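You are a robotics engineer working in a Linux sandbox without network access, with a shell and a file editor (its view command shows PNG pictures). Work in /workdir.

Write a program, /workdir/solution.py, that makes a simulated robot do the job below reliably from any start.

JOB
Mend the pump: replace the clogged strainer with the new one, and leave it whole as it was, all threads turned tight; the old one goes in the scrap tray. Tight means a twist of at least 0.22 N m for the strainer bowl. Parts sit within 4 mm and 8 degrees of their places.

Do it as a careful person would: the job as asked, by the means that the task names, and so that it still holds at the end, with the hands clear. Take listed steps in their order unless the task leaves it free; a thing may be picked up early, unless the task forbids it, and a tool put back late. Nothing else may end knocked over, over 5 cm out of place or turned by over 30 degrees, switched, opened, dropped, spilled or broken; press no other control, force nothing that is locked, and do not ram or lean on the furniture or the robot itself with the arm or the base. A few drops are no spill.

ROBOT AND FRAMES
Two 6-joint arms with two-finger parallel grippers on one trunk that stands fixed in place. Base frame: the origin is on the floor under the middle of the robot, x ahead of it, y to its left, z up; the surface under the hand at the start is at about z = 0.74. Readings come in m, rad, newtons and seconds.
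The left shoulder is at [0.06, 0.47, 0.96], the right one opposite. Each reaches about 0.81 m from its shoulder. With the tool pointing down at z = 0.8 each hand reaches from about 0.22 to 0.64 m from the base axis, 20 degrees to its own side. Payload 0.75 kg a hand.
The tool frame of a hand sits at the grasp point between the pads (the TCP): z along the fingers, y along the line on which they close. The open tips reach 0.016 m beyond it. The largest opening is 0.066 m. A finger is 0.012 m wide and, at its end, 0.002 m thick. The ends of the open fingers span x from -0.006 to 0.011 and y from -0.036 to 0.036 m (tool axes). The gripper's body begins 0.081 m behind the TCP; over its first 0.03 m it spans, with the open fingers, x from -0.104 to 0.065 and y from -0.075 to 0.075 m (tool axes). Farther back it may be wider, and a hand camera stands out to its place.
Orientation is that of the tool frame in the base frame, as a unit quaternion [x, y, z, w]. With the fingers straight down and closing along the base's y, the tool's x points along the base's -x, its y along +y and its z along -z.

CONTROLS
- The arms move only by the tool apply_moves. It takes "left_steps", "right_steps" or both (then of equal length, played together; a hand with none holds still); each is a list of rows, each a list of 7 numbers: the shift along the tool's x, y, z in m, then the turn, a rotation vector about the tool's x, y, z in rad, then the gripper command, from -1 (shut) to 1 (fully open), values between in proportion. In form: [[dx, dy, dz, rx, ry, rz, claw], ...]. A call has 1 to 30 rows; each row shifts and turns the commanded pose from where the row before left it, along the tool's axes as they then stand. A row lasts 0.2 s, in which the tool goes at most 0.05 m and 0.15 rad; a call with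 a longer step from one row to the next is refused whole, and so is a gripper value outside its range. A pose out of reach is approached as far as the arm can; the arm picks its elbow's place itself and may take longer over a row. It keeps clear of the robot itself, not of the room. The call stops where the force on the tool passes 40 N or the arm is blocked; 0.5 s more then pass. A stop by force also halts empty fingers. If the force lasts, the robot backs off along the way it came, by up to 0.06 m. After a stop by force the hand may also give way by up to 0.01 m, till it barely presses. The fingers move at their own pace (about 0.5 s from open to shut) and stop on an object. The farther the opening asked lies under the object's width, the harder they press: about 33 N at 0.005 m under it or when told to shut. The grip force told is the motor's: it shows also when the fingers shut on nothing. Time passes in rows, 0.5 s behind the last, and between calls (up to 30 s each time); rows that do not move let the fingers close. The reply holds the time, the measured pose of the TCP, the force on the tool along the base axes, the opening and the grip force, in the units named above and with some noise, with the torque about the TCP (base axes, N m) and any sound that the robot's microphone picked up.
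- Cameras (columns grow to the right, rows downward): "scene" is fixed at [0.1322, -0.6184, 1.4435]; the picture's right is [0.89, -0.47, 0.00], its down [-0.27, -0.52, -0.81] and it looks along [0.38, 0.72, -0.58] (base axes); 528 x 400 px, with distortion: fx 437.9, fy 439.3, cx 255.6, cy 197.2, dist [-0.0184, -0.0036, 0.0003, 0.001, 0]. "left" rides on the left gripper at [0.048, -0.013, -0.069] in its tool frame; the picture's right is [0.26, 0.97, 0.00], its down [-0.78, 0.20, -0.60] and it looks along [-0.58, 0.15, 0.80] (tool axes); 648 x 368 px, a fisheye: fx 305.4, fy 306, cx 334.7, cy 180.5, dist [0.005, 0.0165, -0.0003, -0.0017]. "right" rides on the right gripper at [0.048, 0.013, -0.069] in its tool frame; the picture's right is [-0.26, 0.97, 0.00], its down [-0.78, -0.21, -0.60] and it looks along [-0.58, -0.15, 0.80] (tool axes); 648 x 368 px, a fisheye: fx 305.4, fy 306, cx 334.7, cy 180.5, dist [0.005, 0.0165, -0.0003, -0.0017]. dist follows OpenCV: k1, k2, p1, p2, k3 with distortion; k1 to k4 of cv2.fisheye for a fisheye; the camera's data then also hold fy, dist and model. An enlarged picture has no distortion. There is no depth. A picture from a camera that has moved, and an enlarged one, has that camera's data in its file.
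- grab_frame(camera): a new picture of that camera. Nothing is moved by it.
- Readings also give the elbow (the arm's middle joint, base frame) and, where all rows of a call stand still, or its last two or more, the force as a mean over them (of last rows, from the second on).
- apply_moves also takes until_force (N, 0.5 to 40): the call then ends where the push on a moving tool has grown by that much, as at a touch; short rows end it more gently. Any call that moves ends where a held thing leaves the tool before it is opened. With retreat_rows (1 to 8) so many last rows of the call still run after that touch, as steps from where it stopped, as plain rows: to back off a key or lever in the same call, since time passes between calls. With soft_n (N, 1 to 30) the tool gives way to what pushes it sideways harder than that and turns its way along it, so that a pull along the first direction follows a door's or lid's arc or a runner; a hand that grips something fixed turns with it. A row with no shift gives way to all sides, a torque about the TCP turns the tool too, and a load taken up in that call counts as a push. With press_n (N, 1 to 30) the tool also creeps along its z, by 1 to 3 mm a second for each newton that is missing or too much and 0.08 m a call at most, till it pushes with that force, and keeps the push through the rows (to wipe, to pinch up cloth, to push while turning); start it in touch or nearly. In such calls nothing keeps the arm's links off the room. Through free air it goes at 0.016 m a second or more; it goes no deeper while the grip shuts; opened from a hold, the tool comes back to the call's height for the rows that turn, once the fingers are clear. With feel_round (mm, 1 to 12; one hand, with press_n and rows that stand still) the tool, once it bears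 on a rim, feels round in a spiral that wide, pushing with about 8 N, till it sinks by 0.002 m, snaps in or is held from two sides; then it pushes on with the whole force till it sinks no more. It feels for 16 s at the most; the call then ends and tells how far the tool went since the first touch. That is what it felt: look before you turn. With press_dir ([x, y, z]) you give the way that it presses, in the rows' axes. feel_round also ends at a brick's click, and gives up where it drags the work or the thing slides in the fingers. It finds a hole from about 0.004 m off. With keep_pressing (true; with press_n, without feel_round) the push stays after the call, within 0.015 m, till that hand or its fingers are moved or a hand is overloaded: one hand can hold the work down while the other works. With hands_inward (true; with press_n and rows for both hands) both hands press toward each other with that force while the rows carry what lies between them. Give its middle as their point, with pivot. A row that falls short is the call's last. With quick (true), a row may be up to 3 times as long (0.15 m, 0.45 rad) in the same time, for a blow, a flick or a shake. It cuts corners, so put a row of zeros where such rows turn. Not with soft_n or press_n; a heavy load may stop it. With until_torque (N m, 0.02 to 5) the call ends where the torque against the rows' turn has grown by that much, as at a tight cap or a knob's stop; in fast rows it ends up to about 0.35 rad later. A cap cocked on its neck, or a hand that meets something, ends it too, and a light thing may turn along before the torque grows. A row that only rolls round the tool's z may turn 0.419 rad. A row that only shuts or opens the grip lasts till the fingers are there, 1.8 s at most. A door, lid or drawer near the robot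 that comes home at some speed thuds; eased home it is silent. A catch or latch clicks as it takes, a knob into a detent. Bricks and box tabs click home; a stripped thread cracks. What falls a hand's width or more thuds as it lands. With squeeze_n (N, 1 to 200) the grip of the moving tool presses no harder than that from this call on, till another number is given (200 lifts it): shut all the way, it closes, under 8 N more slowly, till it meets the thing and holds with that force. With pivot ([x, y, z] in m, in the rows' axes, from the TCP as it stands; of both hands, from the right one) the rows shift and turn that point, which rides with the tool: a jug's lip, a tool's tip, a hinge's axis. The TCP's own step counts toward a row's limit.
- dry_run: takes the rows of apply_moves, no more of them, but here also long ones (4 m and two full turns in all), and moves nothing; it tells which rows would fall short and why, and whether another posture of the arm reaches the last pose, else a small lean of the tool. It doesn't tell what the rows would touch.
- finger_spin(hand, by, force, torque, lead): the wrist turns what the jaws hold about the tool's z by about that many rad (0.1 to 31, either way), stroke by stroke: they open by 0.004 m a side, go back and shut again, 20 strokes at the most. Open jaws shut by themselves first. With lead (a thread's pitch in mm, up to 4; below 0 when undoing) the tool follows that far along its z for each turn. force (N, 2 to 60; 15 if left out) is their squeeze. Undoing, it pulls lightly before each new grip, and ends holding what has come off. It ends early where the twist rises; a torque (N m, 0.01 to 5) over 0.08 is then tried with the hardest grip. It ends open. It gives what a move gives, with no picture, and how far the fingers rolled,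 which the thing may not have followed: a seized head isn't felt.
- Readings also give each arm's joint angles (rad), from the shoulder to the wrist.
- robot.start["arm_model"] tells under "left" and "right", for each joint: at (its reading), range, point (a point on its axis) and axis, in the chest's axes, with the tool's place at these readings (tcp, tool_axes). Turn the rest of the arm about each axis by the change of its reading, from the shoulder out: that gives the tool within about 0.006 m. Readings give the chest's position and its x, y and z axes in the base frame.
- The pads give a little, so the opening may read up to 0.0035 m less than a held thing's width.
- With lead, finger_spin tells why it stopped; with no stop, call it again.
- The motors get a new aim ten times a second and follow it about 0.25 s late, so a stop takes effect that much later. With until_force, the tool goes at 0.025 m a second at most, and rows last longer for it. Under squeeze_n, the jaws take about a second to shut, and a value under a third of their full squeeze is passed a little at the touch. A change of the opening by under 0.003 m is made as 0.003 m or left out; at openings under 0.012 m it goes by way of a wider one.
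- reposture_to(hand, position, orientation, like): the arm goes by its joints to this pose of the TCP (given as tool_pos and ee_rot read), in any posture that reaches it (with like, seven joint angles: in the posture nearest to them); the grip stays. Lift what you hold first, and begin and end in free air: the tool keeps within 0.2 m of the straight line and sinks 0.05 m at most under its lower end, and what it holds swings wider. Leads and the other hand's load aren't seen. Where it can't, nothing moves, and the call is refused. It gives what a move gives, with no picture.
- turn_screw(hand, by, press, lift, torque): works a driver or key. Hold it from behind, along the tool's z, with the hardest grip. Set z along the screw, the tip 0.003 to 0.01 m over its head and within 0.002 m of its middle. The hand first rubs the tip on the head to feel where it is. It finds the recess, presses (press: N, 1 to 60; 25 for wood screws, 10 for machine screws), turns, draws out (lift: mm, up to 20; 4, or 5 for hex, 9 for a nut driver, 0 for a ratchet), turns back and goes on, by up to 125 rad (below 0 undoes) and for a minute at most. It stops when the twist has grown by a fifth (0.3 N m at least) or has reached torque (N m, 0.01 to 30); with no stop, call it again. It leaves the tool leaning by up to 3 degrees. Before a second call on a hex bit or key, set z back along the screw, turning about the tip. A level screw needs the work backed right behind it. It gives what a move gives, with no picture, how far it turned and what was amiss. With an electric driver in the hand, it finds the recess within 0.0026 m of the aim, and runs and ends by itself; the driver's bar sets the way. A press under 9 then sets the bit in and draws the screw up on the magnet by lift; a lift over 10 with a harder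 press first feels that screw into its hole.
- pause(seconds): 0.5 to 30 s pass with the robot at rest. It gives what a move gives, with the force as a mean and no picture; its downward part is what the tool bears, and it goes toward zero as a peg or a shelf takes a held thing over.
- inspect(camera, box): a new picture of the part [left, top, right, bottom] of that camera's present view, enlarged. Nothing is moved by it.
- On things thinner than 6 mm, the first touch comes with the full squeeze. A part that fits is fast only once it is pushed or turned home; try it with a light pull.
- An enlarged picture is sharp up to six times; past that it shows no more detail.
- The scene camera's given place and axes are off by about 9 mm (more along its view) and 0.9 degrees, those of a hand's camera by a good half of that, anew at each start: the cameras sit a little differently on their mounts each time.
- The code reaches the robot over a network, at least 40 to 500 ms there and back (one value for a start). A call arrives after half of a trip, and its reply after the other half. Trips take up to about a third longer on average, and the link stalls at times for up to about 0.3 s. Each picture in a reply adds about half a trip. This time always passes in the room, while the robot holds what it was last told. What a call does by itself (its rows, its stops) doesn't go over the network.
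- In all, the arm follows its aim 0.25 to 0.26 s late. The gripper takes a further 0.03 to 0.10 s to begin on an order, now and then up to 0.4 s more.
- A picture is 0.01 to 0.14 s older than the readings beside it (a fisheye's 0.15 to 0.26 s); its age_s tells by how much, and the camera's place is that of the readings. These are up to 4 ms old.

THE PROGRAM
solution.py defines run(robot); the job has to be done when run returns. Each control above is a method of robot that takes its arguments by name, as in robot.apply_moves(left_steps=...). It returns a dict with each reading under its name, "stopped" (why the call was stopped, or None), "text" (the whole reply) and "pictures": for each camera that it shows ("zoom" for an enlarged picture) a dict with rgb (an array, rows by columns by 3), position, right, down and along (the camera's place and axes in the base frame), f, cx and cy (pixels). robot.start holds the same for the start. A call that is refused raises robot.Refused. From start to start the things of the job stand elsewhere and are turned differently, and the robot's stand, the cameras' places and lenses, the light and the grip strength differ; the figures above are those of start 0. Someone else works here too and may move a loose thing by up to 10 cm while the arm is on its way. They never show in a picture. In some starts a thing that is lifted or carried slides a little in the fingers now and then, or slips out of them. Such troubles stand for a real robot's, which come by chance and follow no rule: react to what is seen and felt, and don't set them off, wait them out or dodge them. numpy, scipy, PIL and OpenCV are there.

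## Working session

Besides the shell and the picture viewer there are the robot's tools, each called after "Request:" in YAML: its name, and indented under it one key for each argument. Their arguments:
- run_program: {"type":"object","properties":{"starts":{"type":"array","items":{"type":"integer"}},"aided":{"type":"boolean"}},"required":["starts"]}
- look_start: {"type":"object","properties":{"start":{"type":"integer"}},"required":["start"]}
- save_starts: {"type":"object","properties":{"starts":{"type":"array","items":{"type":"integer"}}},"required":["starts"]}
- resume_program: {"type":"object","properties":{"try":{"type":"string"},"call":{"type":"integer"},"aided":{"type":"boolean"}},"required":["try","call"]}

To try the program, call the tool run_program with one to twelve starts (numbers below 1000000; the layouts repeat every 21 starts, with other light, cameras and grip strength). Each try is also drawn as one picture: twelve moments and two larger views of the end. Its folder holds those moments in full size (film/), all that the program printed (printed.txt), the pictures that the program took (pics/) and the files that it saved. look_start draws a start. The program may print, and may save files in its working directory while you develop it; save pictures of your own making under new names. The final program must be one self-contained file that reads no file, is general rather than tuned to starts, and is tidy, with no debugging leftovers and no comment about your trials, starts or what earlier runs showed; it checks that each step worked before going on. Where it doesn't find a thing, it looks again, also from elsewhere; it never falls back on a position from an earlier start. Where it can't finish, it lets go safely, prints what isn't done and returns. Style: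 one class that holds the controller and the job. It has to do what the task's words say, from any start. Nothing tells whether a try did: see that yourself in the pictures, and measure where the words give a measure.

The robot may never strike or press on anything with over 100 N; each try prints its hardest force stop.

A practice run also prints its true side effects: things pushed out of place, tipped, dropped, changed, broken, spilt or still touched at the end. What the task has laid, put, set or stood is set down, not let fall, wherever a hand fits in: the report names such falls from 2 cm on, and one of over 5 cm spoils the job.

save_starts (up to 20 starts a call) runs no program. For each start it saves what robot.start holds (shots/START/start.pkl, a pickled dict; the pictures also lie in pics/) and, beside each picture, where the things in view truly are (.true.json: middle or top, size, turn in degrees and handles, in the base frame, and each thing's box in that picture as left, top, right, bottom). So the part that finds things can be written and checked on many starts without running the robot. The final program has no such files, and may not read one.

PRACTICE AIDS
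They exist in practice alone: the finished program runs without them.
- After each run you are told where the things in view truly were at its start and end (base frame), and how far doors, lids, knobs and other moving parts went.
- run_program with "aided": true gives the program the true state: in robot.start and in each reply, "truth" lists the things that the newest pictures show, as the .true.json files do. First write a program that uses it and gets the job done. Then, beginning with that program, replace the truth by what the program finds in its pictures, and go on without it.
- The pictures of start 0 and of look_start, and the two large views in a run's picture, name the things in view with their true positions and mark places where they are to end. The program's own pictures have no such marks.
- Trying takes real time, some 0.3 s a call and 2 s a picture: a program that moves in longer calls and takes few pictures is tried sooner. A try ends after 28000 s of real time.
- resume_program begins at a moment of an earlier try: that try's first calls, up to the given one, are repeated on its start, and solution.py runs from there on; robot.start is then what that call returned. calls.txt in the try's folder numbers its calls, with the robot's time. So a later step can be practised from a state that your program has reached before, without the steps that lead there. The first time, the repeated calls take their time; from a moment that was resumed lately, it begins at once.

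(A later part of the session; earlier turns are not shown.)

Request:
run_program:
  starts: [3]
  aided: true

```text
start 3: the program ran to its end; ended at 4 s after 7 calls; force stops 0; side effects: none; picture: runs/003_start3/film.png
truly, at the start (base frame, m): new strainer middle [0.422, -0.003, 0.775], turned 84.0 degrees; sealing disc middle [0.42, 0.1, 0.885], turned -90.0 degrees; spring middle [0.42, 0.1, 0.903], turned -90.0 degrees; strainer bowl middle [0.42, 0.1, 0.86], turned -90.0 degrees; clogged strainer middle [0.42, 0.1, 0.844], turned -90.0 degrees; scrap top [0.463, -0.26, 0.744], turned -114.0 degrees; paint feed pump middle [0.497, 0.215, 0.835], turned -90.0 degrees; scrap tray middle [0.463, -0.26, 0.755], turned -114.0 degrees
truly, at the end (base frame, m): new strainer middle [0.422, -0.003, 0.775], turned 84.0 degrees; sealing disc middle [0.42, 0.1, 0.885], turned -90.0 degrees; spring middle [0.42, 0.1, 0.903], turned -90.0 degrees; strainer bowl middle [0.42, 0.1, 0.86], turned -90.0 degrees; clogged strainer middle [0.42, 0.1, 0.844], turned -90.0 degrees; scrap top [0.463, -0.26, 0.744], turned -114.0 degrees; paint feed pump middle [0.497, 0.215, 0.835], turned -90.0 degrees; scrap tray middle [0.463, -0.26, 0.755], turned -114.0 degrees
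[{'name': 'new strainer', 'centre': [0.422, -0.003, 0.775], 'size': [0.03, 0.03, 0.07], 'yaw': 84.0, 'tilt': 0, 'foot_top_z': [0.74, 0.81]}, {'name': 'sealing disc', 'centre': [0.42, 0.1, 0.885], 'size': [0.035, 0.035, 0.012], 'yaw': -90.0, 'tilt': 0, 'foot_top_z': [0.879, 0.891]}, {'name': 'spring', 'centre': [0.42, 0.1, 0.903], 'size': [0.024, 0.024, 0.024], 'yaw': -90.0, 'tilt': 0, 'foot_top_z': [0.891, 0.915]}, {'name': 'strainer bowl', 'centre': [0.42, 0.1, 0.86], 'size': [0.052, 0.052, 0.129], 'yaw': -90.0, 'tilt': 0, 'foot_top_z': [0.795, 0.924]}, {'name': 'clogged strainer', 'centre': [0.42, 0.1, 0.844], 'size': [0.03, 0.03, 0.07], 'yaw': -90.0, 'tilt': 0, 'foot_top_z': [0.809, 0.879]}, {'name': 'scrap', 'top': [0.463, -0.26, 0.744], 'size': [0.124, 0.104], 'yaw': -114.0}, {'name': 'paint feed pump', 'centre': [0.497, 0.215, 0.835], 'size': [0.35, 0.226, 0.191], 'yaw': -90.0, 'tilt': 0, 'foot_top_z': [0.74, 0.931]}, {'name': 'scrap tray', 'centre': [0.463, -0.26, 0.755], 'size': [0.13, 0.11, 0.03], 'yaw': -114.0, 'tilt': 0, 'foot_top_z': [0.74, 0.77]}]
2.65 times; it has an f, cx and cy of its own
{'position': array([ 0.2083, -0.8705,  1.0919]), 'right': array([ 0.9636, -0.2672,  0.    ]), 'down': array([-0.0538, -0.194 , -0.9795]), 'along': array([ 0.2617,  0.9439, -0.2013]), 'f': 1265.4, 'cx': -197.0, 'cy': 232.1, 'age_s': 0.078} (399, 528, 3)
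```

```bash
cd /workdir; ls -R runs/003_start3; cat runs/003_start3/calls.txt; python3 -c "
from PIL import Image
import glob
f=sorted(glob.glob('runs/003_start3/pics/*zoom.png'))
W=Image.new('RGB',(528*3,400*3))
for i,x in enumerate(f): W.paste(Image.open(x),(528*(i%3),400*(i//3)))
W.save('pics/a.png')
"
```

```text
runs/003_start3:
calls.txt
film
film.png
pics
printed.txt
solution.py

runs/003_start3/film:
00_0s.png
01_0s.png
02_0s.png
03_0s.png
04_0s.png
05_0s.png
06_4s.png
07_4s.png
08_4s.png
09_4s.png
10_4s.png
11_4s.png

runs/003_start3/pics:
000_left.json
000_left.png
000_right.json
000_right.png
000_scene.json
000_scene.png
001_zoom.json
001_zoom.png
002_zoom.json
002_zoom.png
003_zoom.json
003_zoom.png
004_zoom.json
004_zoom.png
005_zoom.json
005_zoom.png
006_zoom.json
006_zoom.png
007_zoom.json
007_zoom.png
1 0.2 s inspect
2 0.8 s inspect
3 1.4 s inspect
4 2.0 s inspect
5 2.6 s inspect
6 3.2 s inspect
7 3.8 s inspect
```

View /workdir/pics/a.png

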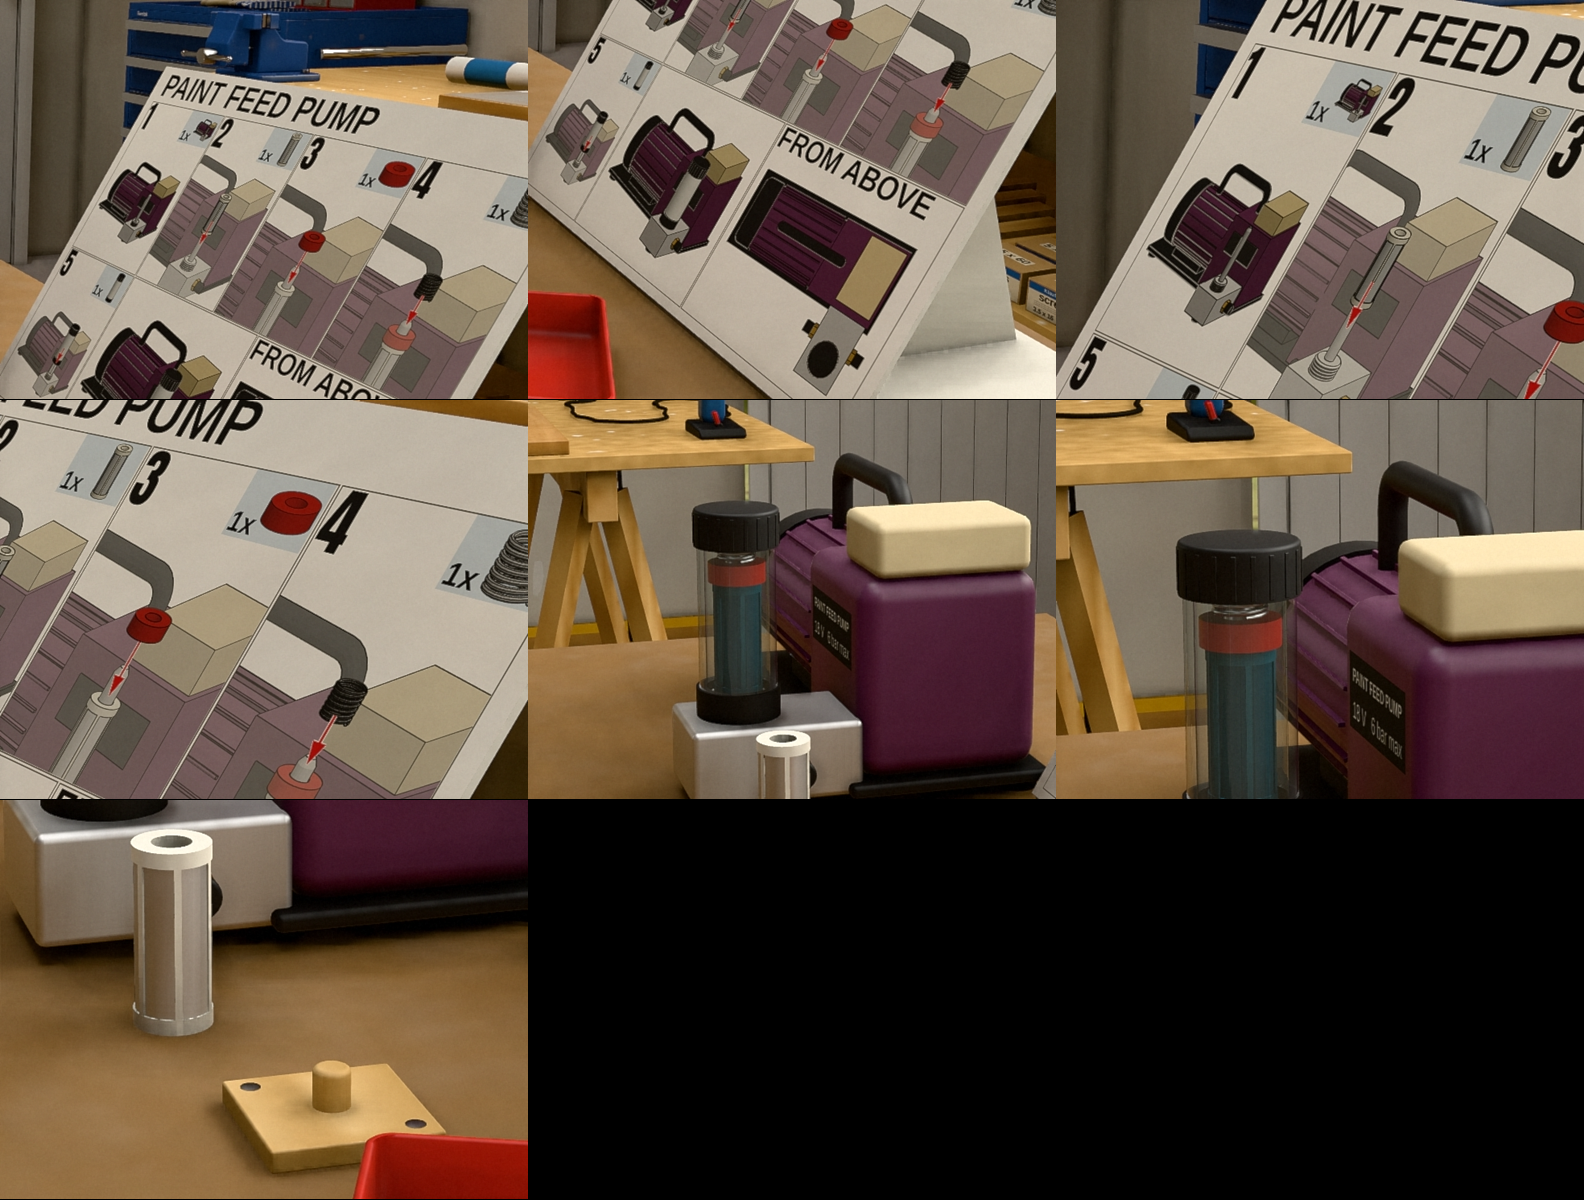

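```bash
cd /workdir; cat > dev.py <<'E'
import numpy as np, pickle
from scipy.spatial.transform import Rotation as Rot
np.set_printoptions(precision=4,suppress=True,linewidth=200)
def down(yaw, pitch=0.0):
    """tool down; camera side (tool x) points toward heading yaw+pi"""
    R=np.array([[-1,0,0],[0,1,0],[0,0,-1.]])
    return Rot.from_euler('z',yaw).as_matrix()@R@Rot.from_euler('y',pitch).as_matrix()
class Dev:
    def __init__(s,robot):
        s.r=robot; s.last=dict(robot.start); s.grip={'left':1.,'right':1.}; s.log=[]
    def take(s,r,tag=''):
        s.last.update(r); return r
    def pose(s,h):
        return np.array(s.last[h+'_tool_pos']), Rot.from_quat(s.last[h+'_ee_rot']).as_matrix()
    def rows(s,h,p,R,step=0.03,astep=0.12,p0=None,R0=None):
        a,A=s.pose(h)
        if p0 is not None: a=p0
        if R0 is not None: A=R0
        rv=Rot.from_matrix(A.T@R).as_rotvec()
        n=int(max(1,np.ceil(np.linalg.norm(p-a)/step),np.ceil(np.linalg.norm(rv)/astep)))
        out=[]
        for i in range(n):
            Ri=A@Rot.from_rotvec(rv*i/n).as_matrix()
            out.append([*map(float,Ri.T@(p-a)/n),*map(float,rv/n),s.grip[h]])
        return out
    def move(s,h,p,R,step=0.03,**k):
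        rows=s.rows(h,np.array(p,float),R,step)
        for i in range(0,len(rows),30):
            r=s.take(s.r.apply_moves(**{h+'_steps':rows[i:i+30]},**k))
        return r
    def go(s,h,p,R,n=2,**k):
        for i in range(n): r=s.move(h,p,R,**k)
        return r
    def show(s,h,tag=''):
        p,R=s.pose(h); l=s.last
        print(tag,'t',l['time_s'],h,p,'z',R[:,2],'F',l[h+'_contact_force'],'T',l[h+'_wrist_torque'],'op',l[h+'_opening'],l[h+'_grasp_force'],'q',l[h+'_joint angles'],l.get('stopped'))
    def truth(s,*names):
        for t in s.last.get('truth',[]):
            if not names or t['name'] in names: print('   ',t['name'],t.get('centre'),'yaw',t['yaw'],'tilt',t.get('tilt'),t['size'],t.get('foot_top_z'))
    def snap(s,cam,box=None):
        r=s.r.grab_frame(camera=cam) if box is None else s.r.inspect(camera=cam,box=[int(b) for b in box])
        s.take(r)
        pic=r['pictures'][cam if box is None else 'zoom']
        s.log.append(dict(cam=cam,box=box,pic=pic,state={k:v for k,v in s.last.items() if k not in('pictures','text','arm_model')}))
        return pic
    def save(s,name='log.pkl'):
        pickle.dump(dict(start=s.r.start,log=s.log),open(name,'wb'))
E
cat > solution.py <<'E'
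import sys,os,time
print(os.getcwd(), os.listdir('.'))
sys.path.insert(0,'/workdir')
from dev import *
def run(robot):
    d=Dev(robot)
    h='left'
    d.show(h)
    r=d.take(robot.apply_moves(left_steps=[[0,0,0,0,0,0,1]]*2)); print(r['text']); print(r.keys()); d.show(h)
    r=d.take(robot.apply_moves(left_steps=[[0,0,0,0,0,0,1]]*2)); d.show(h)
    for i in range(4):
        r=d.take(robot.apply_moves(left_steps=[[0,0,0.002,0,0,0,1]])); d.show(h,'dz2')
    for i in range(6):
        r=d.take(robot.apply_moves(left_steps=[[0,0,-0.002,0,0,0,1]])); d.show(h,'dz-2')
    for i in range(4):
        r=d.take(robot.apply_moves(left_steps=[[0.002,0,0,0,0,0,1]])); d.show(h,'dx2')
    for i in range(4):
        r=d.take(robot.apply_moves(left_steps=[[-0.002,0,0,0,0,0,1]])); d.show(h,'dx-2')
    d.move('right',[0.25,-0.3,1.06],down(0)); d.show('right')
    for i in range(3):
        d.move(h,[0.42,0.1,1.0],down(0)); d.show(h,'go')
    d.snap('left'); d.truth()
    r=robot.dry_run(left_steps=[[0,0,-0.02,0,0,0,1]]*8); print(r['text'])
    d.move(h,[0.42,0.1,0.96],down(0)); d.show(h,'go')
    d.snap('left'); d.snap('left',[230,100,440,300]); d.snap('scene',[150,0,350,260])
    d.save()
E
```

```text
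(no output)
```

Request:
run_program:
  starts: [3]
  aided: true

```text
start 3: the program ran to its end; ended at 33 s after 30 calls; force stops 0; side effects: none; picture: runs/004_start3/film.png
truly, at the start (base frame, m): new strainer middle [0.422, -0.003, 0.775], turned 84.0 degrees; sealing disc middle [0.42, 0.1, 0.885], turned -90.0 degrees; spring middle [0.42, 0.1, 0.903], turned -90.0 degrees; strainer bowl middle [0.42, 0.1, 0.86], turned -90.0 degrees; clogged strainer middle [0.42, 0.1, 0.844], turned -90.0 degrees; scrap top [0.463, -0.26, 0.744], turned -114.0 degrees; paint feed pump middle [0.497, 0.215, 0.835], turned -90.0 degrees; scrap tray middle [0.463, -0.26, 0.755], turned -114.0 degrees
truly, at the end (base frame, m): new strainer middle [0.422, -0.003, 0.775], turned 84.0 degrees; sealing disc middle [0.42, 0.1, 0.885], turned -90.0 degrees; spring middle [0.42, 0.1, 0.903], turned -90.0 degrees; strainer bowl middle [0.42, 0.1, 0.86], turned -90.0 degrees; clogged strainer middle [0.42, 0.1, 0.844], turned -90.0 degrees; scrap top [0.463, -0.26, 0.744], turned -114.0 degrees; paint feed pump middle [0.497, 0.215, 0.835], turned -90.0 degrees; scrap tray middle [0.463, -0.26, 0.755], turned -114.0 degrees; pump leaflet middle [0.689, -0.165, 0.873], turned -90.0 degrees
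 0.01] op 0.0659 0.2 q [1.061, 0.225, 0.0, 1.257, 0.002, 1.679, 1.059] None
dx-2 t 20.1 left [0.2655 0.1039 1.0658] z [-0.01    0.018  -0.9998] F [-0.4, -1.2, -0.6] T [0.04, -0.01, 0.05] op 0.0659 0.1 q [1.059, 0.225, 0.0, 1.257, 0.002, 1.679, 1.058] None
dx-2 t 21.2 left [0.2665 0.1042 1.0663] z [-0.01    0.016  -0.9998] F [-5.5, 7.5, -6.3] T [-0.15, -0.14, 0.04] op 0.0659 0.1 q [1.056, 0.225, 0.0, 1.257, 0.002, 1.679, 1.054] None
dx-2 t 22.3 left [0.2686 0.1047 1.0675] z [-0.008   0.012  -0.9999] F [-6.2, 10.1, -7.3] T [-0.15, -0.08, 0.04] op 0.0659 0.0 q [1.051, 0.225, 0.0, 1.251, 0.002, 1.681, 1.049] None
 t 24.6 right [ 0.2517 -0.2981  1.0585] z [-0.012  -0.008  -0.9999] F [7.0, 6.5, 4.8] T [-0.23, 0.14, -0.06] op 0.0659 0.1 q [0.728, -0.326, 0.0, 1.913, 0.005, 1.569, 0.728] None
go t 26.7 left [0.4173 0.1003 1.004 ] z [ 0.    -0.002 -1.   ] F [-14.6, 14.8, -6.4] T [-0.15, -0.08, 0.04] op 0.0659 0.0 q [0.801, 0.583, 0.0, 0.901, 0.002, 1.658, 0.801] None
go t 27.8 left [0.4206 0.1005 0.9986] z [-0.004  0.002 -1.   ] F [-14.5, 14.1, -5.3] T [0.22, 0.23, 0.03] op 0.0659 0.1 q [0.798, 0.599, 0.0, 0.892, 0.002, 1.656, 0.796] None
go t 28.9 left [0.4208 0.1004 0.9988] z [-0.004  0.002 -1.   ] F [-11.2, 10.5, -4.1] T [0.13, 0.18, -0.01] op 0.0659 0.0 q [0.798, 0.599, 0.0, 0.89, 0.002, 1.656, 0.796] None
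    new strainer [0.422, -0.003, 0.775] yaw 84.0 tilt 0 [0.03, 0.03, 0.07] [0.74, 0.81]
    sealing disc [0.42, 0.1, 0.885] yaw -90.0 tilt 0 [0.035, 0.035, 0.012] [0.879, 0.891]
    spring [0.42, 0.1, 0.903] yaw -90.0 tilt 0 [0.024, 0.024, 0.024] [0.891, 0.915]
    strainer bowl [0.42, 0.1, 0.86] yaw -90.0 tilt 0 [0.052, 0.052, 0.129] [0.795, 0.924]
    clogged strainer [0.42, 0.1, 0.844] yaw -90.0 tilt 0 [0.03, 0.03, 0.07] [0.809, 0.879]
    scrap None yaw -114.0 tilt None [0.124, 0.104] None
    paint feed pump [0.497, 0.215, 0.835] yaw -90.0 tilt 0 [0.35, 0.226, 0.191] [0.74, 0.931]
    scrap tray [0.463, -0.26, 0.755] yaw -114.0 tilt 0 [0.13, 0.11, 0.03] [0.74, 0.77]
    pump leaflet [0.689, -0.165, 0.873] yaw -90.0 tilt 0 [0.42, 0.193, 0.265] [0.74, 1.005]
left hand would fall short: row 4, 5, 6, 7, 8 (row 4: the arm is stretched; short by 0.004 m and 0.0 rad; no clear posture reaches the last pose from here; it does with the tool turned by [-0.367, -0.367, 0.0] rad about the base axes)
go t 31.1 left [0.4227 0.0979 0.9624] z [ 0.004 -0.008 -1.   ] F [6.2, -6.4, 5.5] T [0.16, 0.16, 0.01] op 0.0659 0.0 q [0.798, 0.6, 0.0, 1.009, 0.002, 1.525, 0.796] None
```

```bash
cd /workdir; head -c 6000 runs/004_start3/printed.txt; ls runs/004_start3 runs/004_start3/pics; cat > mont.py <<'E'
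import sys,glob
from PIL import Image, ImageDraw
def mont(files,out='/workdir/pics/a.png',cols=3,scale=1.0):
    ims=[Image.open(f).convert('RGB') for f in files]
    if scale!=1: ims=[i.resize((int(i.width*scale),int(i.height*scale)),Image.LANCZOS) for i in ims]
    w=max(i.width for i in ims);h=max(i.height for i in ims)
    cols=min(cols,len(ims))
    W=Image.new('RGB',(w*cols,h*((len(ims)+cols-1)//cols)))
    for k,i in enumerate(ims):
        ImageDraw.Draw(i).text((3,3),files[k].split('/')[-1],fill=(0,255,0))
        W.paste(i,(w*(k%cols),h*(k//cols)))
    W.save(out)
if __name__=='__main__':
    cols=int(sys.argv[1]); scale=float(sys.argv[2]); mont(sys.argv[3:],cols=cols,scale=scale)
E
python3 mont.py 2 1 $(ls runs/004_start3/pics/*.png | grep -v 000_ | tail -4)
```

```text
/workdir/runs/004_start3 ['.link', 'solution.py', 'printed.txt', 'pics']
 t 0.0 left [0.2706 0.1044 1.0649] z [-0.006   0.01   -0.9999] F [-0.7, 0.0, 0.4] T [0.05, 0.0, -0.01] op 0.0659 0.0 q [1.047, 0.227, 0.0, 1.258, 0.002, 1.67, 1.045] None
time_s: 1.1
left_tool_pos: [0.2707, 0.1042, 1.0649]
left_ee_rot: [0.001, 1.0, 0.005, -0.003]
left_contact_force: [2.0, -2.9, 2.6]
left_mean force: [1.51, -2.8, 3.08]
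left_wrist_torque: [0.26, 0.11, 0.0]
left_opening: 0.0659
left_grasp_force: 0.0
left_joint angles: [1.047, 0.227, 0.0, 1.258, 0.002, 1.669, 1.045]
left_elbow: [0.1231, 0.3609, 1.2391]
right_tool_pos: [0.2683, -0.1111, 1.1052]
right_ee_rot: [-0.001, 1.0, -0.005, -0.002]
right_contact_force: [-1.8, -4.8, -3.2]
right_mean force: [-2.16, -4.21, -4.14]
right_wrist_torque: [0.28, -0.09, 0.05]
right_opening: 0.0659
right_grasp_force: 0.1
right_joint angles: [1.045, 0.223, 0.0, 1.129, -0.002, 1.801, 1.044]
right_elbow: [0.1221, -0.362, 1.239]
left joints allow a turn about the tool's z of: [4.014, -1.92]
chest position: [-0.0001, -0.0001, 0.9601]
chest axes: [[1.0, 0.0, 0.0], [0.0, 1.0, 0.0], [0.0, 0.0, 1.0]]
dict_keys(['stopped', 'text', 'time_s', 'left_tool_pos', 'left_ee_rot', 'left_contact_force', 'left_mean force', 'left_wrist_torque', 'left_opening', 'left_grasp_force', 'left_joint angles', 'left_elbow', 'right_tool_pos', 'right_ee_rot', 'right_contact_force', 'right_mean force', 'right_wrist_torque', 'right_opening', 'right_grasp_force', 'right_joint angles', 'right_elbow', "left joints allow a turn about the tool's z of", 'chest position', 'chest axes', 'truth', 'pictures'])
 t 1.1 left [0.2707 0.1042 1.0649] z [-0.006   0.01   -0.9999] F [2.0, -2.9, 2.6] T [0.26, 0.11, 0.0] op 0.0659 0.0 q [1.047, 0.227, 0.0, 1.258, 0.002, 1.669, 1.045] None
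 t 2.4 left [0.2707 0.1042 1.0648] z [-0.006   0.01   -0.9999] F [1.7, -2.8, 2.8] T [0.28, 0.11, -0.02] op 0.0659 0.0 q [1.047, 0.227, 0.0, 1.258, 0.002, 1.669, 1.045] None
dz2 t 3.5 left [0.2707 0.104  1.0643] z [-0.006  0.008 -1.   ] F [3.2, -7.6, 6.2] T [0.27, 0.1, 0.02] op 0.0659 0.0 q [1.047, 0.227, 0.0, 1.26, 0.002, 1.663, 1.045] None
dz2 t 4.6 left [0.271  0.1036 1.062 ] z [-0.006  0.006 -1.   ] F [4.1, -6.8, 6.7] T [0.29, 0.11, 0.04] op 0.0659 0.1 q [1.047, 0.227, 0.0, 1.267, 0.002, 1.656, 1.045] None
dz2 t 5.7 left [0.2713 0.1037 1.061 ] z [-0.006  0.006 -1.   ] F [4.5, -8.6, 7.4] T [0.28, 0.1, 0.02] op 0.0659 0.1 q [1.047, 0.227, 0.0, 1.272, 0.002, 1.651, 1.045] None
dz2 t 6.7 left [0.2713 0.1039 1.0575] z [-0.006  0.008 -1.   ] F [2.9, -5.5, 4.3] T [0.28, 0.12, 0.03] op 0.0659 0.0 q [1.047, 0.227, 0.0, 1.283, 0.002, 1.642, 1.045] None
dz-2 t 7.8 left [0.2713 0.104  1.0574] z [-0.006  0.008 -1.   ] F [3.9, -5.8, 3.7] T [-0.03, -0.06, 0.02] op 0.0659 0.0 q [1.047, 0.227, 0.0, 1.285, 0.002, 1.642, 1.045] None
dz-2 t 8.9 left [0.271  0.1049 1.0573] z [-0.008   0.014  -0.9999] F [-3.3, 3.9, -6.7] T [-0.29, -0.15, -0.01] op 0.0659 0.0 q [1.047, 0.227, 0.0, 1.285, 0.002, 1.648, 1.045] None
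dz-2 t 10.1 left [0.2702 0.1054 1.0592] z [-0.01    0.016  -0.9998] F [-4.9, 8.2, -8.8] T [-0.25, -0.19, 0.03] op 0.0659 0.0 q [1.047, 0.227, 0.0, 1.278, 0.002, 1.656, 1.045] None
dz-2 t 11.2 left [0.2704 0.1054 1.0619] z [-0.008   0.014  -0.9999] F [-5.0, 8.0, -8.9] T [-0.23, -0.18, -0.01] op 0.0659 0.1 q [1.047, 0.227, 0.0, 1.269, 0.002, 1.663, 1.045] None
dz-2 t 12.3 left [0.2705 0.1048 1.0649] z [-0.008   0.01   -0.9999] F [-5.5, 10.6, -8.2] T [-0.24, -0.21, -0.01] op 0.0659 0.1 q [1.047, 0.227, 0.0, 1.258, 0.002, 1.67, 1.045] None
dz-2 t 13.3 left [0.2704 0.1052 1.0675] z [-0.008   0.012  -0.9999] F [-5.5, 9.7, -8.5] T [-0.23, -0.17, -0.05] op 0.0659 0.1 q [1.047, 0.227, 0.0, 1.25, 0.002, 1.679, 1.045] None
dx2 t 14.4 left [0.2697 0.1046 1.0679] z [-0.008   0.01   -0.9999] F [0.7, 2.0, -1.6] T [-0.12, -0.14, -0.06] op 0.0659 0.0 q [1.049, 0.227, 0.0, 1.25, 0.002, 1.679, 1.045] None
dx2 t 15.6 left [0.2684 0.1038 1.0679] z [-0.008   0.01   -0.9999] F [-0.2, 1.9, -1.0] T [-0.13, -0.09, -0.02] op 0.0659 0.1 q [1.052, 0.227, 0.0, 1.25, 0.002, 1.679, 1.049] None
dx2 t 16.7 left [0.2659 0.1027 1.068 ] z [-0.008   0.01   -0.9999] F [3.7, -7.0, 3.7] T [0.03, -0.03, -0.03] op 0.0659 0.0 q [1.059, 0.225, 0.0, 1.25, 0.002, 1.681, 1.056] None
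dx2 t 17.9 left [0.2647 0.1032 1.066 ] z [-0.01    0.018  -0.9998] F [6.5, -11.1, 6.3] T [0.2, 0.07, -0.01] op 0.0659 0.2 q [1.061, 0.225, 0.0, 1.257, 0.002, 1.681, 1.058] None
dx-2 t 19.0 left [0.2646 0.1032 1.0658] z [-0.01    0.018  -0.9998] F [0.5, -1.4, -0.5] T [0.03, 0.0, 0.01] op 0.0659 0.2 q [1.061, 0.225, 0.0, 1.257, 0.002, 1.679, 1.059] None
dx-2 t 20.1 left [0.2655 0.1039 1.0658] z [-0.01    0.018  -0.9998] F [-0.4, -1.2, -0.6] T [0.04, -0.01, 0.05] op 0.0659 0.1 q [1.059, 0.225, 0.0, 1.257, 0.002, 1.679, 1.058] None
dx-2 t 21.2 left [0.2665 0.1042 1.0663] z [-0.01    0.016  -0.9998] F [-5.5, 7.5, -6.3] T [-0.15, -0.14, 0.04] op 0.0659 0.1 q [1.056, 0.225, 0.0, 1.257, 0.002, 1.679, 1.054] None
dx-2 t 22.3 left [0.2686 0.1047 1.0675] z [-0.008   0.012  -0.9999] F [-6.2, 10.1, -7.3] T [-0.15, -0.08, 0.04] op 0.0659 0.0 q [1.051, 0.225, 0.0, 1.251, 0.002, 1.681, 1.049] None
 t 24.6 right [ 0.2517 -0.2981  1.0585] z [-0.012  -0.008  -0.9999] F [7.0, 6.5, 4.8] T [-0.23, 0.14, -0.06] op 0.0659 0.1 q [0.728, -0.326, 0.0, 1.913, 0.005, 1.569, 0.728] None
go t 26.7 left [0.4173 0.1003 1.004 ] z [ 0.    -0.002 -1.   ] F [-14.6, 14.8, -6.4] T [-0.15, -0.08, 0.04] op 0.0659 0.0 q [0.801, 0.583, 0.0, 0.901, 0.002, 1.658, 0.801] None
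go t 27.8 left [0.4206 0.1005 0.9986] z [-0.004  0.002 -1.   ] F [-14.5, 14.1, -5.3] T [0.22, 0.23, 0.03] op 0.0659 0.1 q [0.798, 0.599, 0.0, 0.892, 0.002, 1.656, 0.796] None
go t 28.9 left [0.4208 0.1004 0.9988] z [-0.004  0.002 -1.   ] F [-11.2, 10.5, -4.1] T [0.13, 0.18, -0.01] op 0.0659 0.0 q [0.798, 0.599, 0.0, 0.89, 0.002, 1.656, 0.796] None
    new strainer [0.422, -0.003, 0.775] yaw 84.0 tilt 0 [0.03, 0.03, 0.07] [0.74, 0.81]
    sealing disc [0.42, 0.1, 0.885] yaw -90.0 tilt 0 [0.035, 0.035,runs/004_start3:
calls.txt
film
film.png
log.pkl
pics
printed.txt
solution.py

runs/004_start3/pics:
000_left.json
000_left.png
000_right.json
000_right.png
000_scene.json
000_scene.png
030_left.json
030_left.png
033_left.json
033_left.png
034_zoom.json
034_zoom.png
035_zoom.json
035_zoom.png
```

View /workdir/pics/a.png

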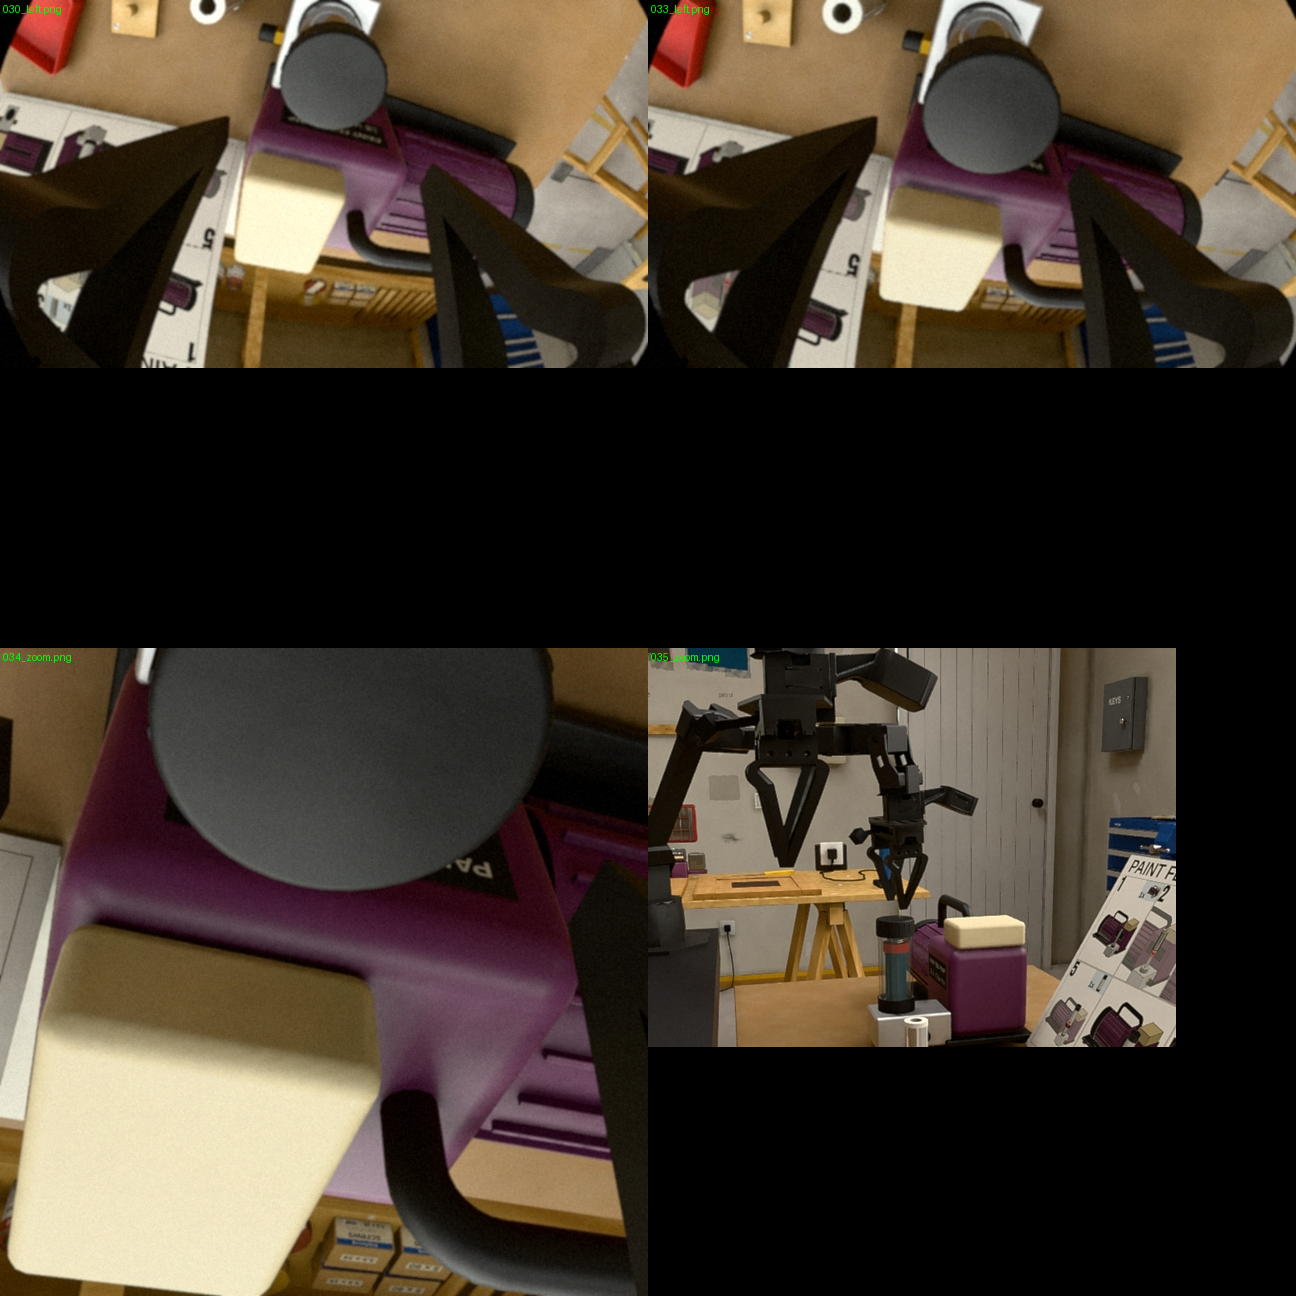

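```bash
cd /workdir; cat > solution.py <<'E'
import sys,os,time
sys.path.insert(0,'/workdir')
from dev import *
def run(robot):
    d=Dev(robot)
    h='left'
    b=[t for t in robot.start['truth'] if t['name']=='strainer bowl'][0]['centre']
    d.move('right',[0.15,-0.45,1.1],down(-0.5))
    d.snap('left')
    x,y=b[:2]
    P=[]
    for dx,dy,z,yaw,pitch in [(-0.1,0,1.05,0,0),(-0.1,-0.05,1.0,-0.4,0),(-0.1,0.0,1.0,-0.4,0),(-0.1,0.05,1.0,-0.4,0),(-0.1,0.0,1.0,-0.4,0),
        (-0.1,0.0,1.03,-0.4,0),(-0.1,0.0,1.0,-0.4,0),(-0.1,0.0,0.97,-0.4,0),(-0.1,0.0,1.0,-0.4,0),(-0.13,0.0,1.0,-0.4,0),(-0.1,0.0,1.0,-0.4,0),(-0.07,0.0,1.0,-0.4,0),(-0.1,0.0,1.0,-0.4,0),
        (-0.1,0.0,1.0,-0.8,0),(-0.1,0.0,1.0,-0.4,0),(-0.1,0.0,1.0,0,0),(-0.1,0.0,1.0,-0.4,0),(-0.1,0.0,1.0,-0.4,0.3),(-0.1,0.0,1.0,-0.4,0),(-0.1,0.0,1.0,-0.4,-0.3),(-0.1,0.0,1.0,-0.4,0),
        (0,0,1.0,-0.8,0),(0,0,1.0,-0.4,0),(0,0,1.0,0,0),(0,0,1.0,0.4,0),(0,0,1.0,0.8,0),(0,0,1.0,1.2,0),(0,0,0.96,0,0),(0,0,0.96,-0.8,0),(-0.05,-0.1,0.96,0,0),(-0.1,-0.15,0.9,0,0),(-0.1,-0.15,0.9,0.5,0),(-0.14,0,0.85,0,0),(-0.14,0.1,0.85,-0.4,0),(-0.14,0.1,1.0,-0.4,0),(-0.1,0.2,1.05,-0.7,0)]:
        d.move(h,[x+dx,y+dy,z],down(yaw,pitch)); d.show(h)
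        d.snap(h)
    d.snap(h,[0,0,648,368]); d.snap(h,[100,0,548,368]);d.snap(h,[200,80,470,200])
    for g in (0.5,0,-0.5,-1):
        d.grip[h]=g
        r=d.take(robot.apply_moves(left_steps=[[0,0,0,0,0,0,g]]*3)); d.show(h)
        d.snap(h,[200,80,470,200])
    d.save()
E
```

```text
(no output)
```

Request:
run_program:
  starts: [3,4]
  aided: true

```text
start 3: the program ran to its end; ended at 94 s after 85 calls; force stops 0; side effects: none; picture: runs/005_start3/film.png
truly, at the start (base frame, m): new strainer middle [0.422, -0.003, 0.775], turned 84.0 degrees; sealing disc middle [0.42, 0.1, 0.885], turned -90.0 degrees; spring middle [0.42, 0.1, 0.903], turned -90.0 degrees; strainer bowl middle [0.42, 0.1, 0.86], turned -90.0 degrees; clogged strainer middle [0.42, 0.1, 0.844], turned -90.0 degrees; scrap top [0.463, -0.26, 0.744], turned -114.0 degrees; paint feed pump middle [0.497, 0.215, 0.835], turned -90.0 degrees; scrap tray middle [0.463, -0.26, 0.755], turned -114.0 degrees
truly, at the end (base frame, m): new strainer middle [0.422, -0.003, 0.775], turned 84.0 degrees; sealing disc middle [0.42, 0.1, 0.885], turned -90.0 degrees; spring middle [0.42, 0.1, 0.903], turned -90.0 degrees; strainer bowl middle [0.42, 0.1, 0.86], turned -90.0 degrees; clogged strainer middle [0.42, 0.1, 0.844], turned -90.0 degrees; scrap top [0.463, -0.26, 0.744], turned -114.0 degrees; paint feed pump middle [0.497, 0.215, 0.835], turned -90.0 degrees
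799, 0.593, 0.0, 0.897, 0.002, 1.653, 1.597] None
 t 58.4 left [0.4202 0.1003 1.0017] z [ 0.0083 -0.0016 -1.    ] F [13.1, -12.0, 4.0] T [0.09, 0.11, 0.01] op 0.0659 0.1 q [0.799, 0.586, 0.0, 0.902, -0.003, 1.646, 1.997] None
 t 61.8 left [0.42   0.0985 0.9654] z [ 0.006  -0.01   -0.9999] F [12.4, -13.6, 3.8] T [0.28, 0.19, 0.06] op 0.0659 0.0 q [0.799, 0.585, 0.0, 1.028, 0.003, 1.52, 0.806] None
 t 64.7 left [0.4198 0.1002 0.9643] z [ 0.0048 -0.0042 -1.    ] F [3.8, -4.5, 2.3] T [-0.03, 0.12, 0.04] op 0.0659 0.2 q [0.799, 0.583, 0.0, 1.033, 0.0, 1.52, 0.003] None
 t 67.7 left [0.3693 0.0028 0.9639] z [ 0.008 -0.004 -1.   ] F [-14.6, 22.9, -8.0] T [-0.28, -0.12, -0.04] op 0.0659 0.0 q [0.988, 0.834, 0.0, 0.579, -0.005, 1.719, 0.976] None
 t 69.9 left [ 0.323  -0.0487  0.9003] z [ 0.006  0.006 -1.   ] F [-10.6, 23.1, -2.7] T [0.27, 0.12, -0.02] op 0.0659 0.1 q [1.105, 0.99, 0.0, 0.497, -0.007, 1.66, 1.107] None
 t 72.6 left [ 0.3187 -0.0519  0.8861] z [-0.0107  0.0179 -0.9998] F [2.9, -5.9, -1.5] T [-0.02, -0.03, -0.07] op 0.0659 0.1 q [1.11, 1.025, 0.0, 0.476, 0.003, 1.662, 1.607] None
 t 75.2 left [0.2796 0.0988 0.8518] z [-0.004 -0.002 -1.   ] F [7.3, -12.5, -3.4] T [0.24, 0.08, 0.01] op 0.0659 0.0 q [1.035, 0.419, 0.0, 1.707, 0.005, 1.016, 1.035] None
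 t 77.5 left [0.2802 0.1965 0.8529] z [ 0.0043 -0.009  -1.    ] F [7.8, -9.8, -3.0] T [0.21, 0.21, 0.06] op 0.0659 0.1 q [0.89, 0.197, 0.0, 2.059, 0.005, 0.878, 0.492] None
 t 79.9 left [0.2783 0.2054 0.9922] z [-0.011   0.0063 -0.9999] F [0.4, 0.9, -6.2] T [-0.18, -0.14, -0.04] op 0.0659 0.1 q [0.88, -0.021, 0.0, 1.824, 0.003, 1.351, 0.473] None
 t 82.2 left [0.3182 0.2985 1.0501] z [-0.0004 -0.0126 -0.9999] F [0.2, -0.9, -5.7] T [-0.11, -0.28, 0.02] op 0.0659 0.0 q [0.579, -0.168, 0.0, 1.791, 0.01, 1.511, -0.126] None
 t 86.3 left [0.3182 0.3    1.0531] z [-0.0004 -0.0126 -0.9999] F [-1.9, -0.5, -7.1] T [-0.14, -0.24, -0.01] op 0.0499 0.1 q [0.574, -0.171, 0.0, 1.784, 0.012, 1.52, -0.129] None
 t 88.7 left [0.3186 0.2999 1.0539] z [ 0.0034 -0.014  -0.9999] F [2.7, -0.7, -0.9] T [0.1, 0.26, 0.04] op 0.033 0.0 q [0.574, -0.171, 0.0, 1.782, 0.01, 1.52, -0.129] None
 t 91.0 left [0.3187 0.2998 1.0543] z [ 0.0046 -0.0166 -0.9999] F [0.6, -0.7, -3.2] T [-0.07, -0.08, -0.01] op 0.016 0.1 q [0.574, -0.171, 0.0, 1.782, 0.01, 1.52, -0.129] None
 t 93.2 left [0.3188 0.3    1.0547] z [ 0.0046 -0.0166 -0.9999] F [0.9, -0.4, -2.2] T [-0.04, -0.1, 0.01] op 0.0 23.8 q [0.574, -0.173, 0.0, 1.78, 0.01, 1.52, -0.129] None

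start 4: the program ran to its end; ended at 95 s after 85 calls; force stops 0; side effects: none; picture: runs/005_start4/film.png
truly, at the start (base frame, m): new strainer middle [0.289, -0.045, 0.775], turned 31.0 degrees; sealing disc middle [0.42, 0.1, 0.885], turned -90.0 degrees; strainer bowl middle [0.42, 0.1, 0.86], turned -90.0 degrees; clogged strainer middle [0.42, 0.1, 0.844], turned -90.0 degrees; scrap top [0.5, -0.256, 0.744], turned -89.0 degrees; paint feed pump middle [0.497, 0.215, 0.835], turned -90.0 degrees; scrap tray middle [0.5, -0.256, 0.755], turned -89.0 degrees
truly, at the end (base frame, m): new strainer middle [0.289, -0.045, 0.775], turned 31.0 degrees; sealing disc middle [0.42, 0.1, 0.885], turned -90.0 degrees; strainer bowl middle [0.42, 0.1, 0.86], turned -90.0 degrees; clogged strainer middle [0.42, 0.1, 0.844], turned -90.0 degrees; scrap top [0.5, -0.256, 0.744], turned -89.0 degrees; paint feed pump middle [0.497, 0.215, 0.835], turned -90.0 degrees
, 0.599, 0.0, 0.895, 0.003, 1.651, 1.593] None
 t 58.6 left [0.4199 0.0998 0.9984] z [ 0.0022  0.0039 -1.    ] F [5.8, -4.9, -1.3] T [-0.21, -0.11, -0.04] op 0.066 0.1 q [0.799, 0.595, 0.0, 0.899, -0.002, 1.649, 2.002] None
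 t 62.2 left [0.4197 0.0988 0.9646] z [ 0.002 -0.006 -1.   ] F [13.7, -13.7, 2.6] T [0.21, 0.08, 0.05] op 0.066 0.1 q [0.801, 0.588, 0.0, 1.023, 0.003, 1.524, 0.813] None
 t 65.1 left [0.419  0.0997 0.9626] z [ 0.0003 -0.0045 -1.    ] F [3.8, -5.2, -0.6] T [-0.14, -0.08, 0.02] op 0.066 0.0 q [0.799, 0.586, 0.0, 1.031, 0.003, 1.52, -0.007] None
 t 68.0 left [0.3716 0.0027 0.9718] z [ 0.0199 -0.0161 -0.9997] F [-13.1, 19.5, -6.6] T [-0.25, -0.23, -0.01] op 0.066 0.1 q [0.984, 0.829, 0.0, 0.564, -0.007, 1.724, 0.974] None
 t 70.3 left [ 0.3206 -0.0498  0.8997] z [-0.     0.008 -1.   ] F [-10.8, 21.4, -2.9] T [-0.14, -0.15, -0.02] op 0.066 0.1 q [1.108, 1.0, 0.0, 0.48, -0.003, 1.67, 1.108] None
 t 72.8 left [ 0.3187 -0.0499  0.8857] z [-0.0102  0.016  -0.9998] F [5.2, -8.8, -0.7] T [0.05, 0.02, -0.04] op 0.066 0.0 q [1.108, 1.004, 0.0, 0.517, 0.003, 1.639, 1.602] None
 t 75.5 left [0.2784 0.0974 0.8507] z [-0.004  0.002 -1.   ] F [5.4, -11.3, -1.4] T [0.3, 0.1, -0.02] op 0.066 0.2 q [1.038, 0.424, 0.0, 1.702, 0.003, 1.019, 1.049] None
 t 77.7 left [0.2797 0.1983 0.8511] z [ 0.0019 -0.0106 -0.9999] F [7.0, -9.1, -2.4] T [0.21, 0.13, -0.04] op 0.066 0.0 q [0.888, 0.197, 0.0, 2.068, 0.007, 0.869, 0.482] None
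 t 80.2 left [0.2788 0.2035 0.9948] z [-0.0051  0.0051 -1.    ] F [0.4, -1.2, -6.5] T [-0.23, -0.16, 0.02] op 0.066 0.1 q [0.883, -0.017, 0.0, 1.812, 0.002, 1.356, 0.48] None
 t 82.5 left [0.3193 0.2991 1.0509] z [-0.0091 -0.0073 -0.9999] F [0.8, -0.6, -7.2] T [-0.15, -0.3, 0.02] op 0.066 0.2 q [0.576, -0.157, 0.0, 1.778, 0.009, 1.525, -0.127] None
 t 87.1 left [0.32   0.3003 1.0531] z [-0.0067 -0.0125 -0.9999] F [3.1, -3.1, -2.9] T [0.04, -0.06, 0.05] op 0.0501 0.0 q [0.569, -0.162, 0.0, 1.775, 0.014, 1.527, -0.133] None
 t 89.3 left [0.3204 0.3006 1.0536] z [-0.0022 -0.012  -0.9999] F [3.1, -1.4, -2.1] T [-0.05, -0.01, -0.02] op 0.033 0.0 q [0.569, -0.162, 0.0, 1.775, 0.01, 1.527, -0.133] None
 t 91.7 left [0.3202 0.3002 1.0547] z [ 0.0001 -0.0171 -0.9999] F [5.3, -4.8, 1.2] T [0.14, 0.1, 0.03] op 0.0159 0.0 q [0.569, -0.166, 0.0, 1.775, 0.014, 1.525, -0.133] None
 t 93.9 left [0.3201 0.3002 1.0552] z [ 0.0001 -0.0171 -0.9999] F [1.1, -0.4, -2.6] T [-0.13, -0.12, 0.03] op 0.0 25.7 q [0.569, -0.168, 0.0, 1.773, 0.014, 1.527, -0.133] None
```

```bash
cd /workdir; python3 mont.py 4 0.7 $(ls runs/005_start4/pics/*left.png | sed -n '2p;3p;15p;19p;21p;23p;25p;27p;28p;29p;31p;32p;33p;34p;35p;38p'); cp pics/a.png pics/b.png;  python3 mont.py 3 0.9 $(ls runs/005_start4/pics/*zoom.png); cat $(ls runs/005_start4/pics/*zoom.json | head -4)
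```

```text
{"position": [0.2759, 0.3226, 1.121], "right": [0.4273, 0.9041, -0.012], "down": [0.7305, -0.3374, 0.5938], "along": [0.5328, -0.2624, -0.8046], "f": 151.1, "cx": 323.8, "cy": 323.8, "age_s": 0.211}{"position": [0.2759, 0.3226, 1.1212], "right": [0.4272, 0.9041, -0.0121], "down": [0.7302, -0.3371, 0.5942], "along": [0.5332, -0.2627, -0.8043], "f": 307.3, "cx": 347.3, "cy": 316.9, "age_s": 0.194}{"position": [0.276, 0.3226, 1.1217], "right": [0.427, 0.9041, -0.0123], "down": [0.7301, -0.3367, 0.5947], "along": [0.5336, -0.2629, -0.8038], "f": 659.9, "cx": 323.0, "cy": 421.7, "age_s": 0.204}{"position": [0.2763, 0.3232, 1.1224], "right": [0.4265, 0.9044, -0.0149], "down": [0.7297, -0.3343, 0.5965], "along": [0.5345, -0.2652, -0.8025], "f": 659.9, "cx": 323.0, "cy": 421.7, "age_s": 0.201}
```

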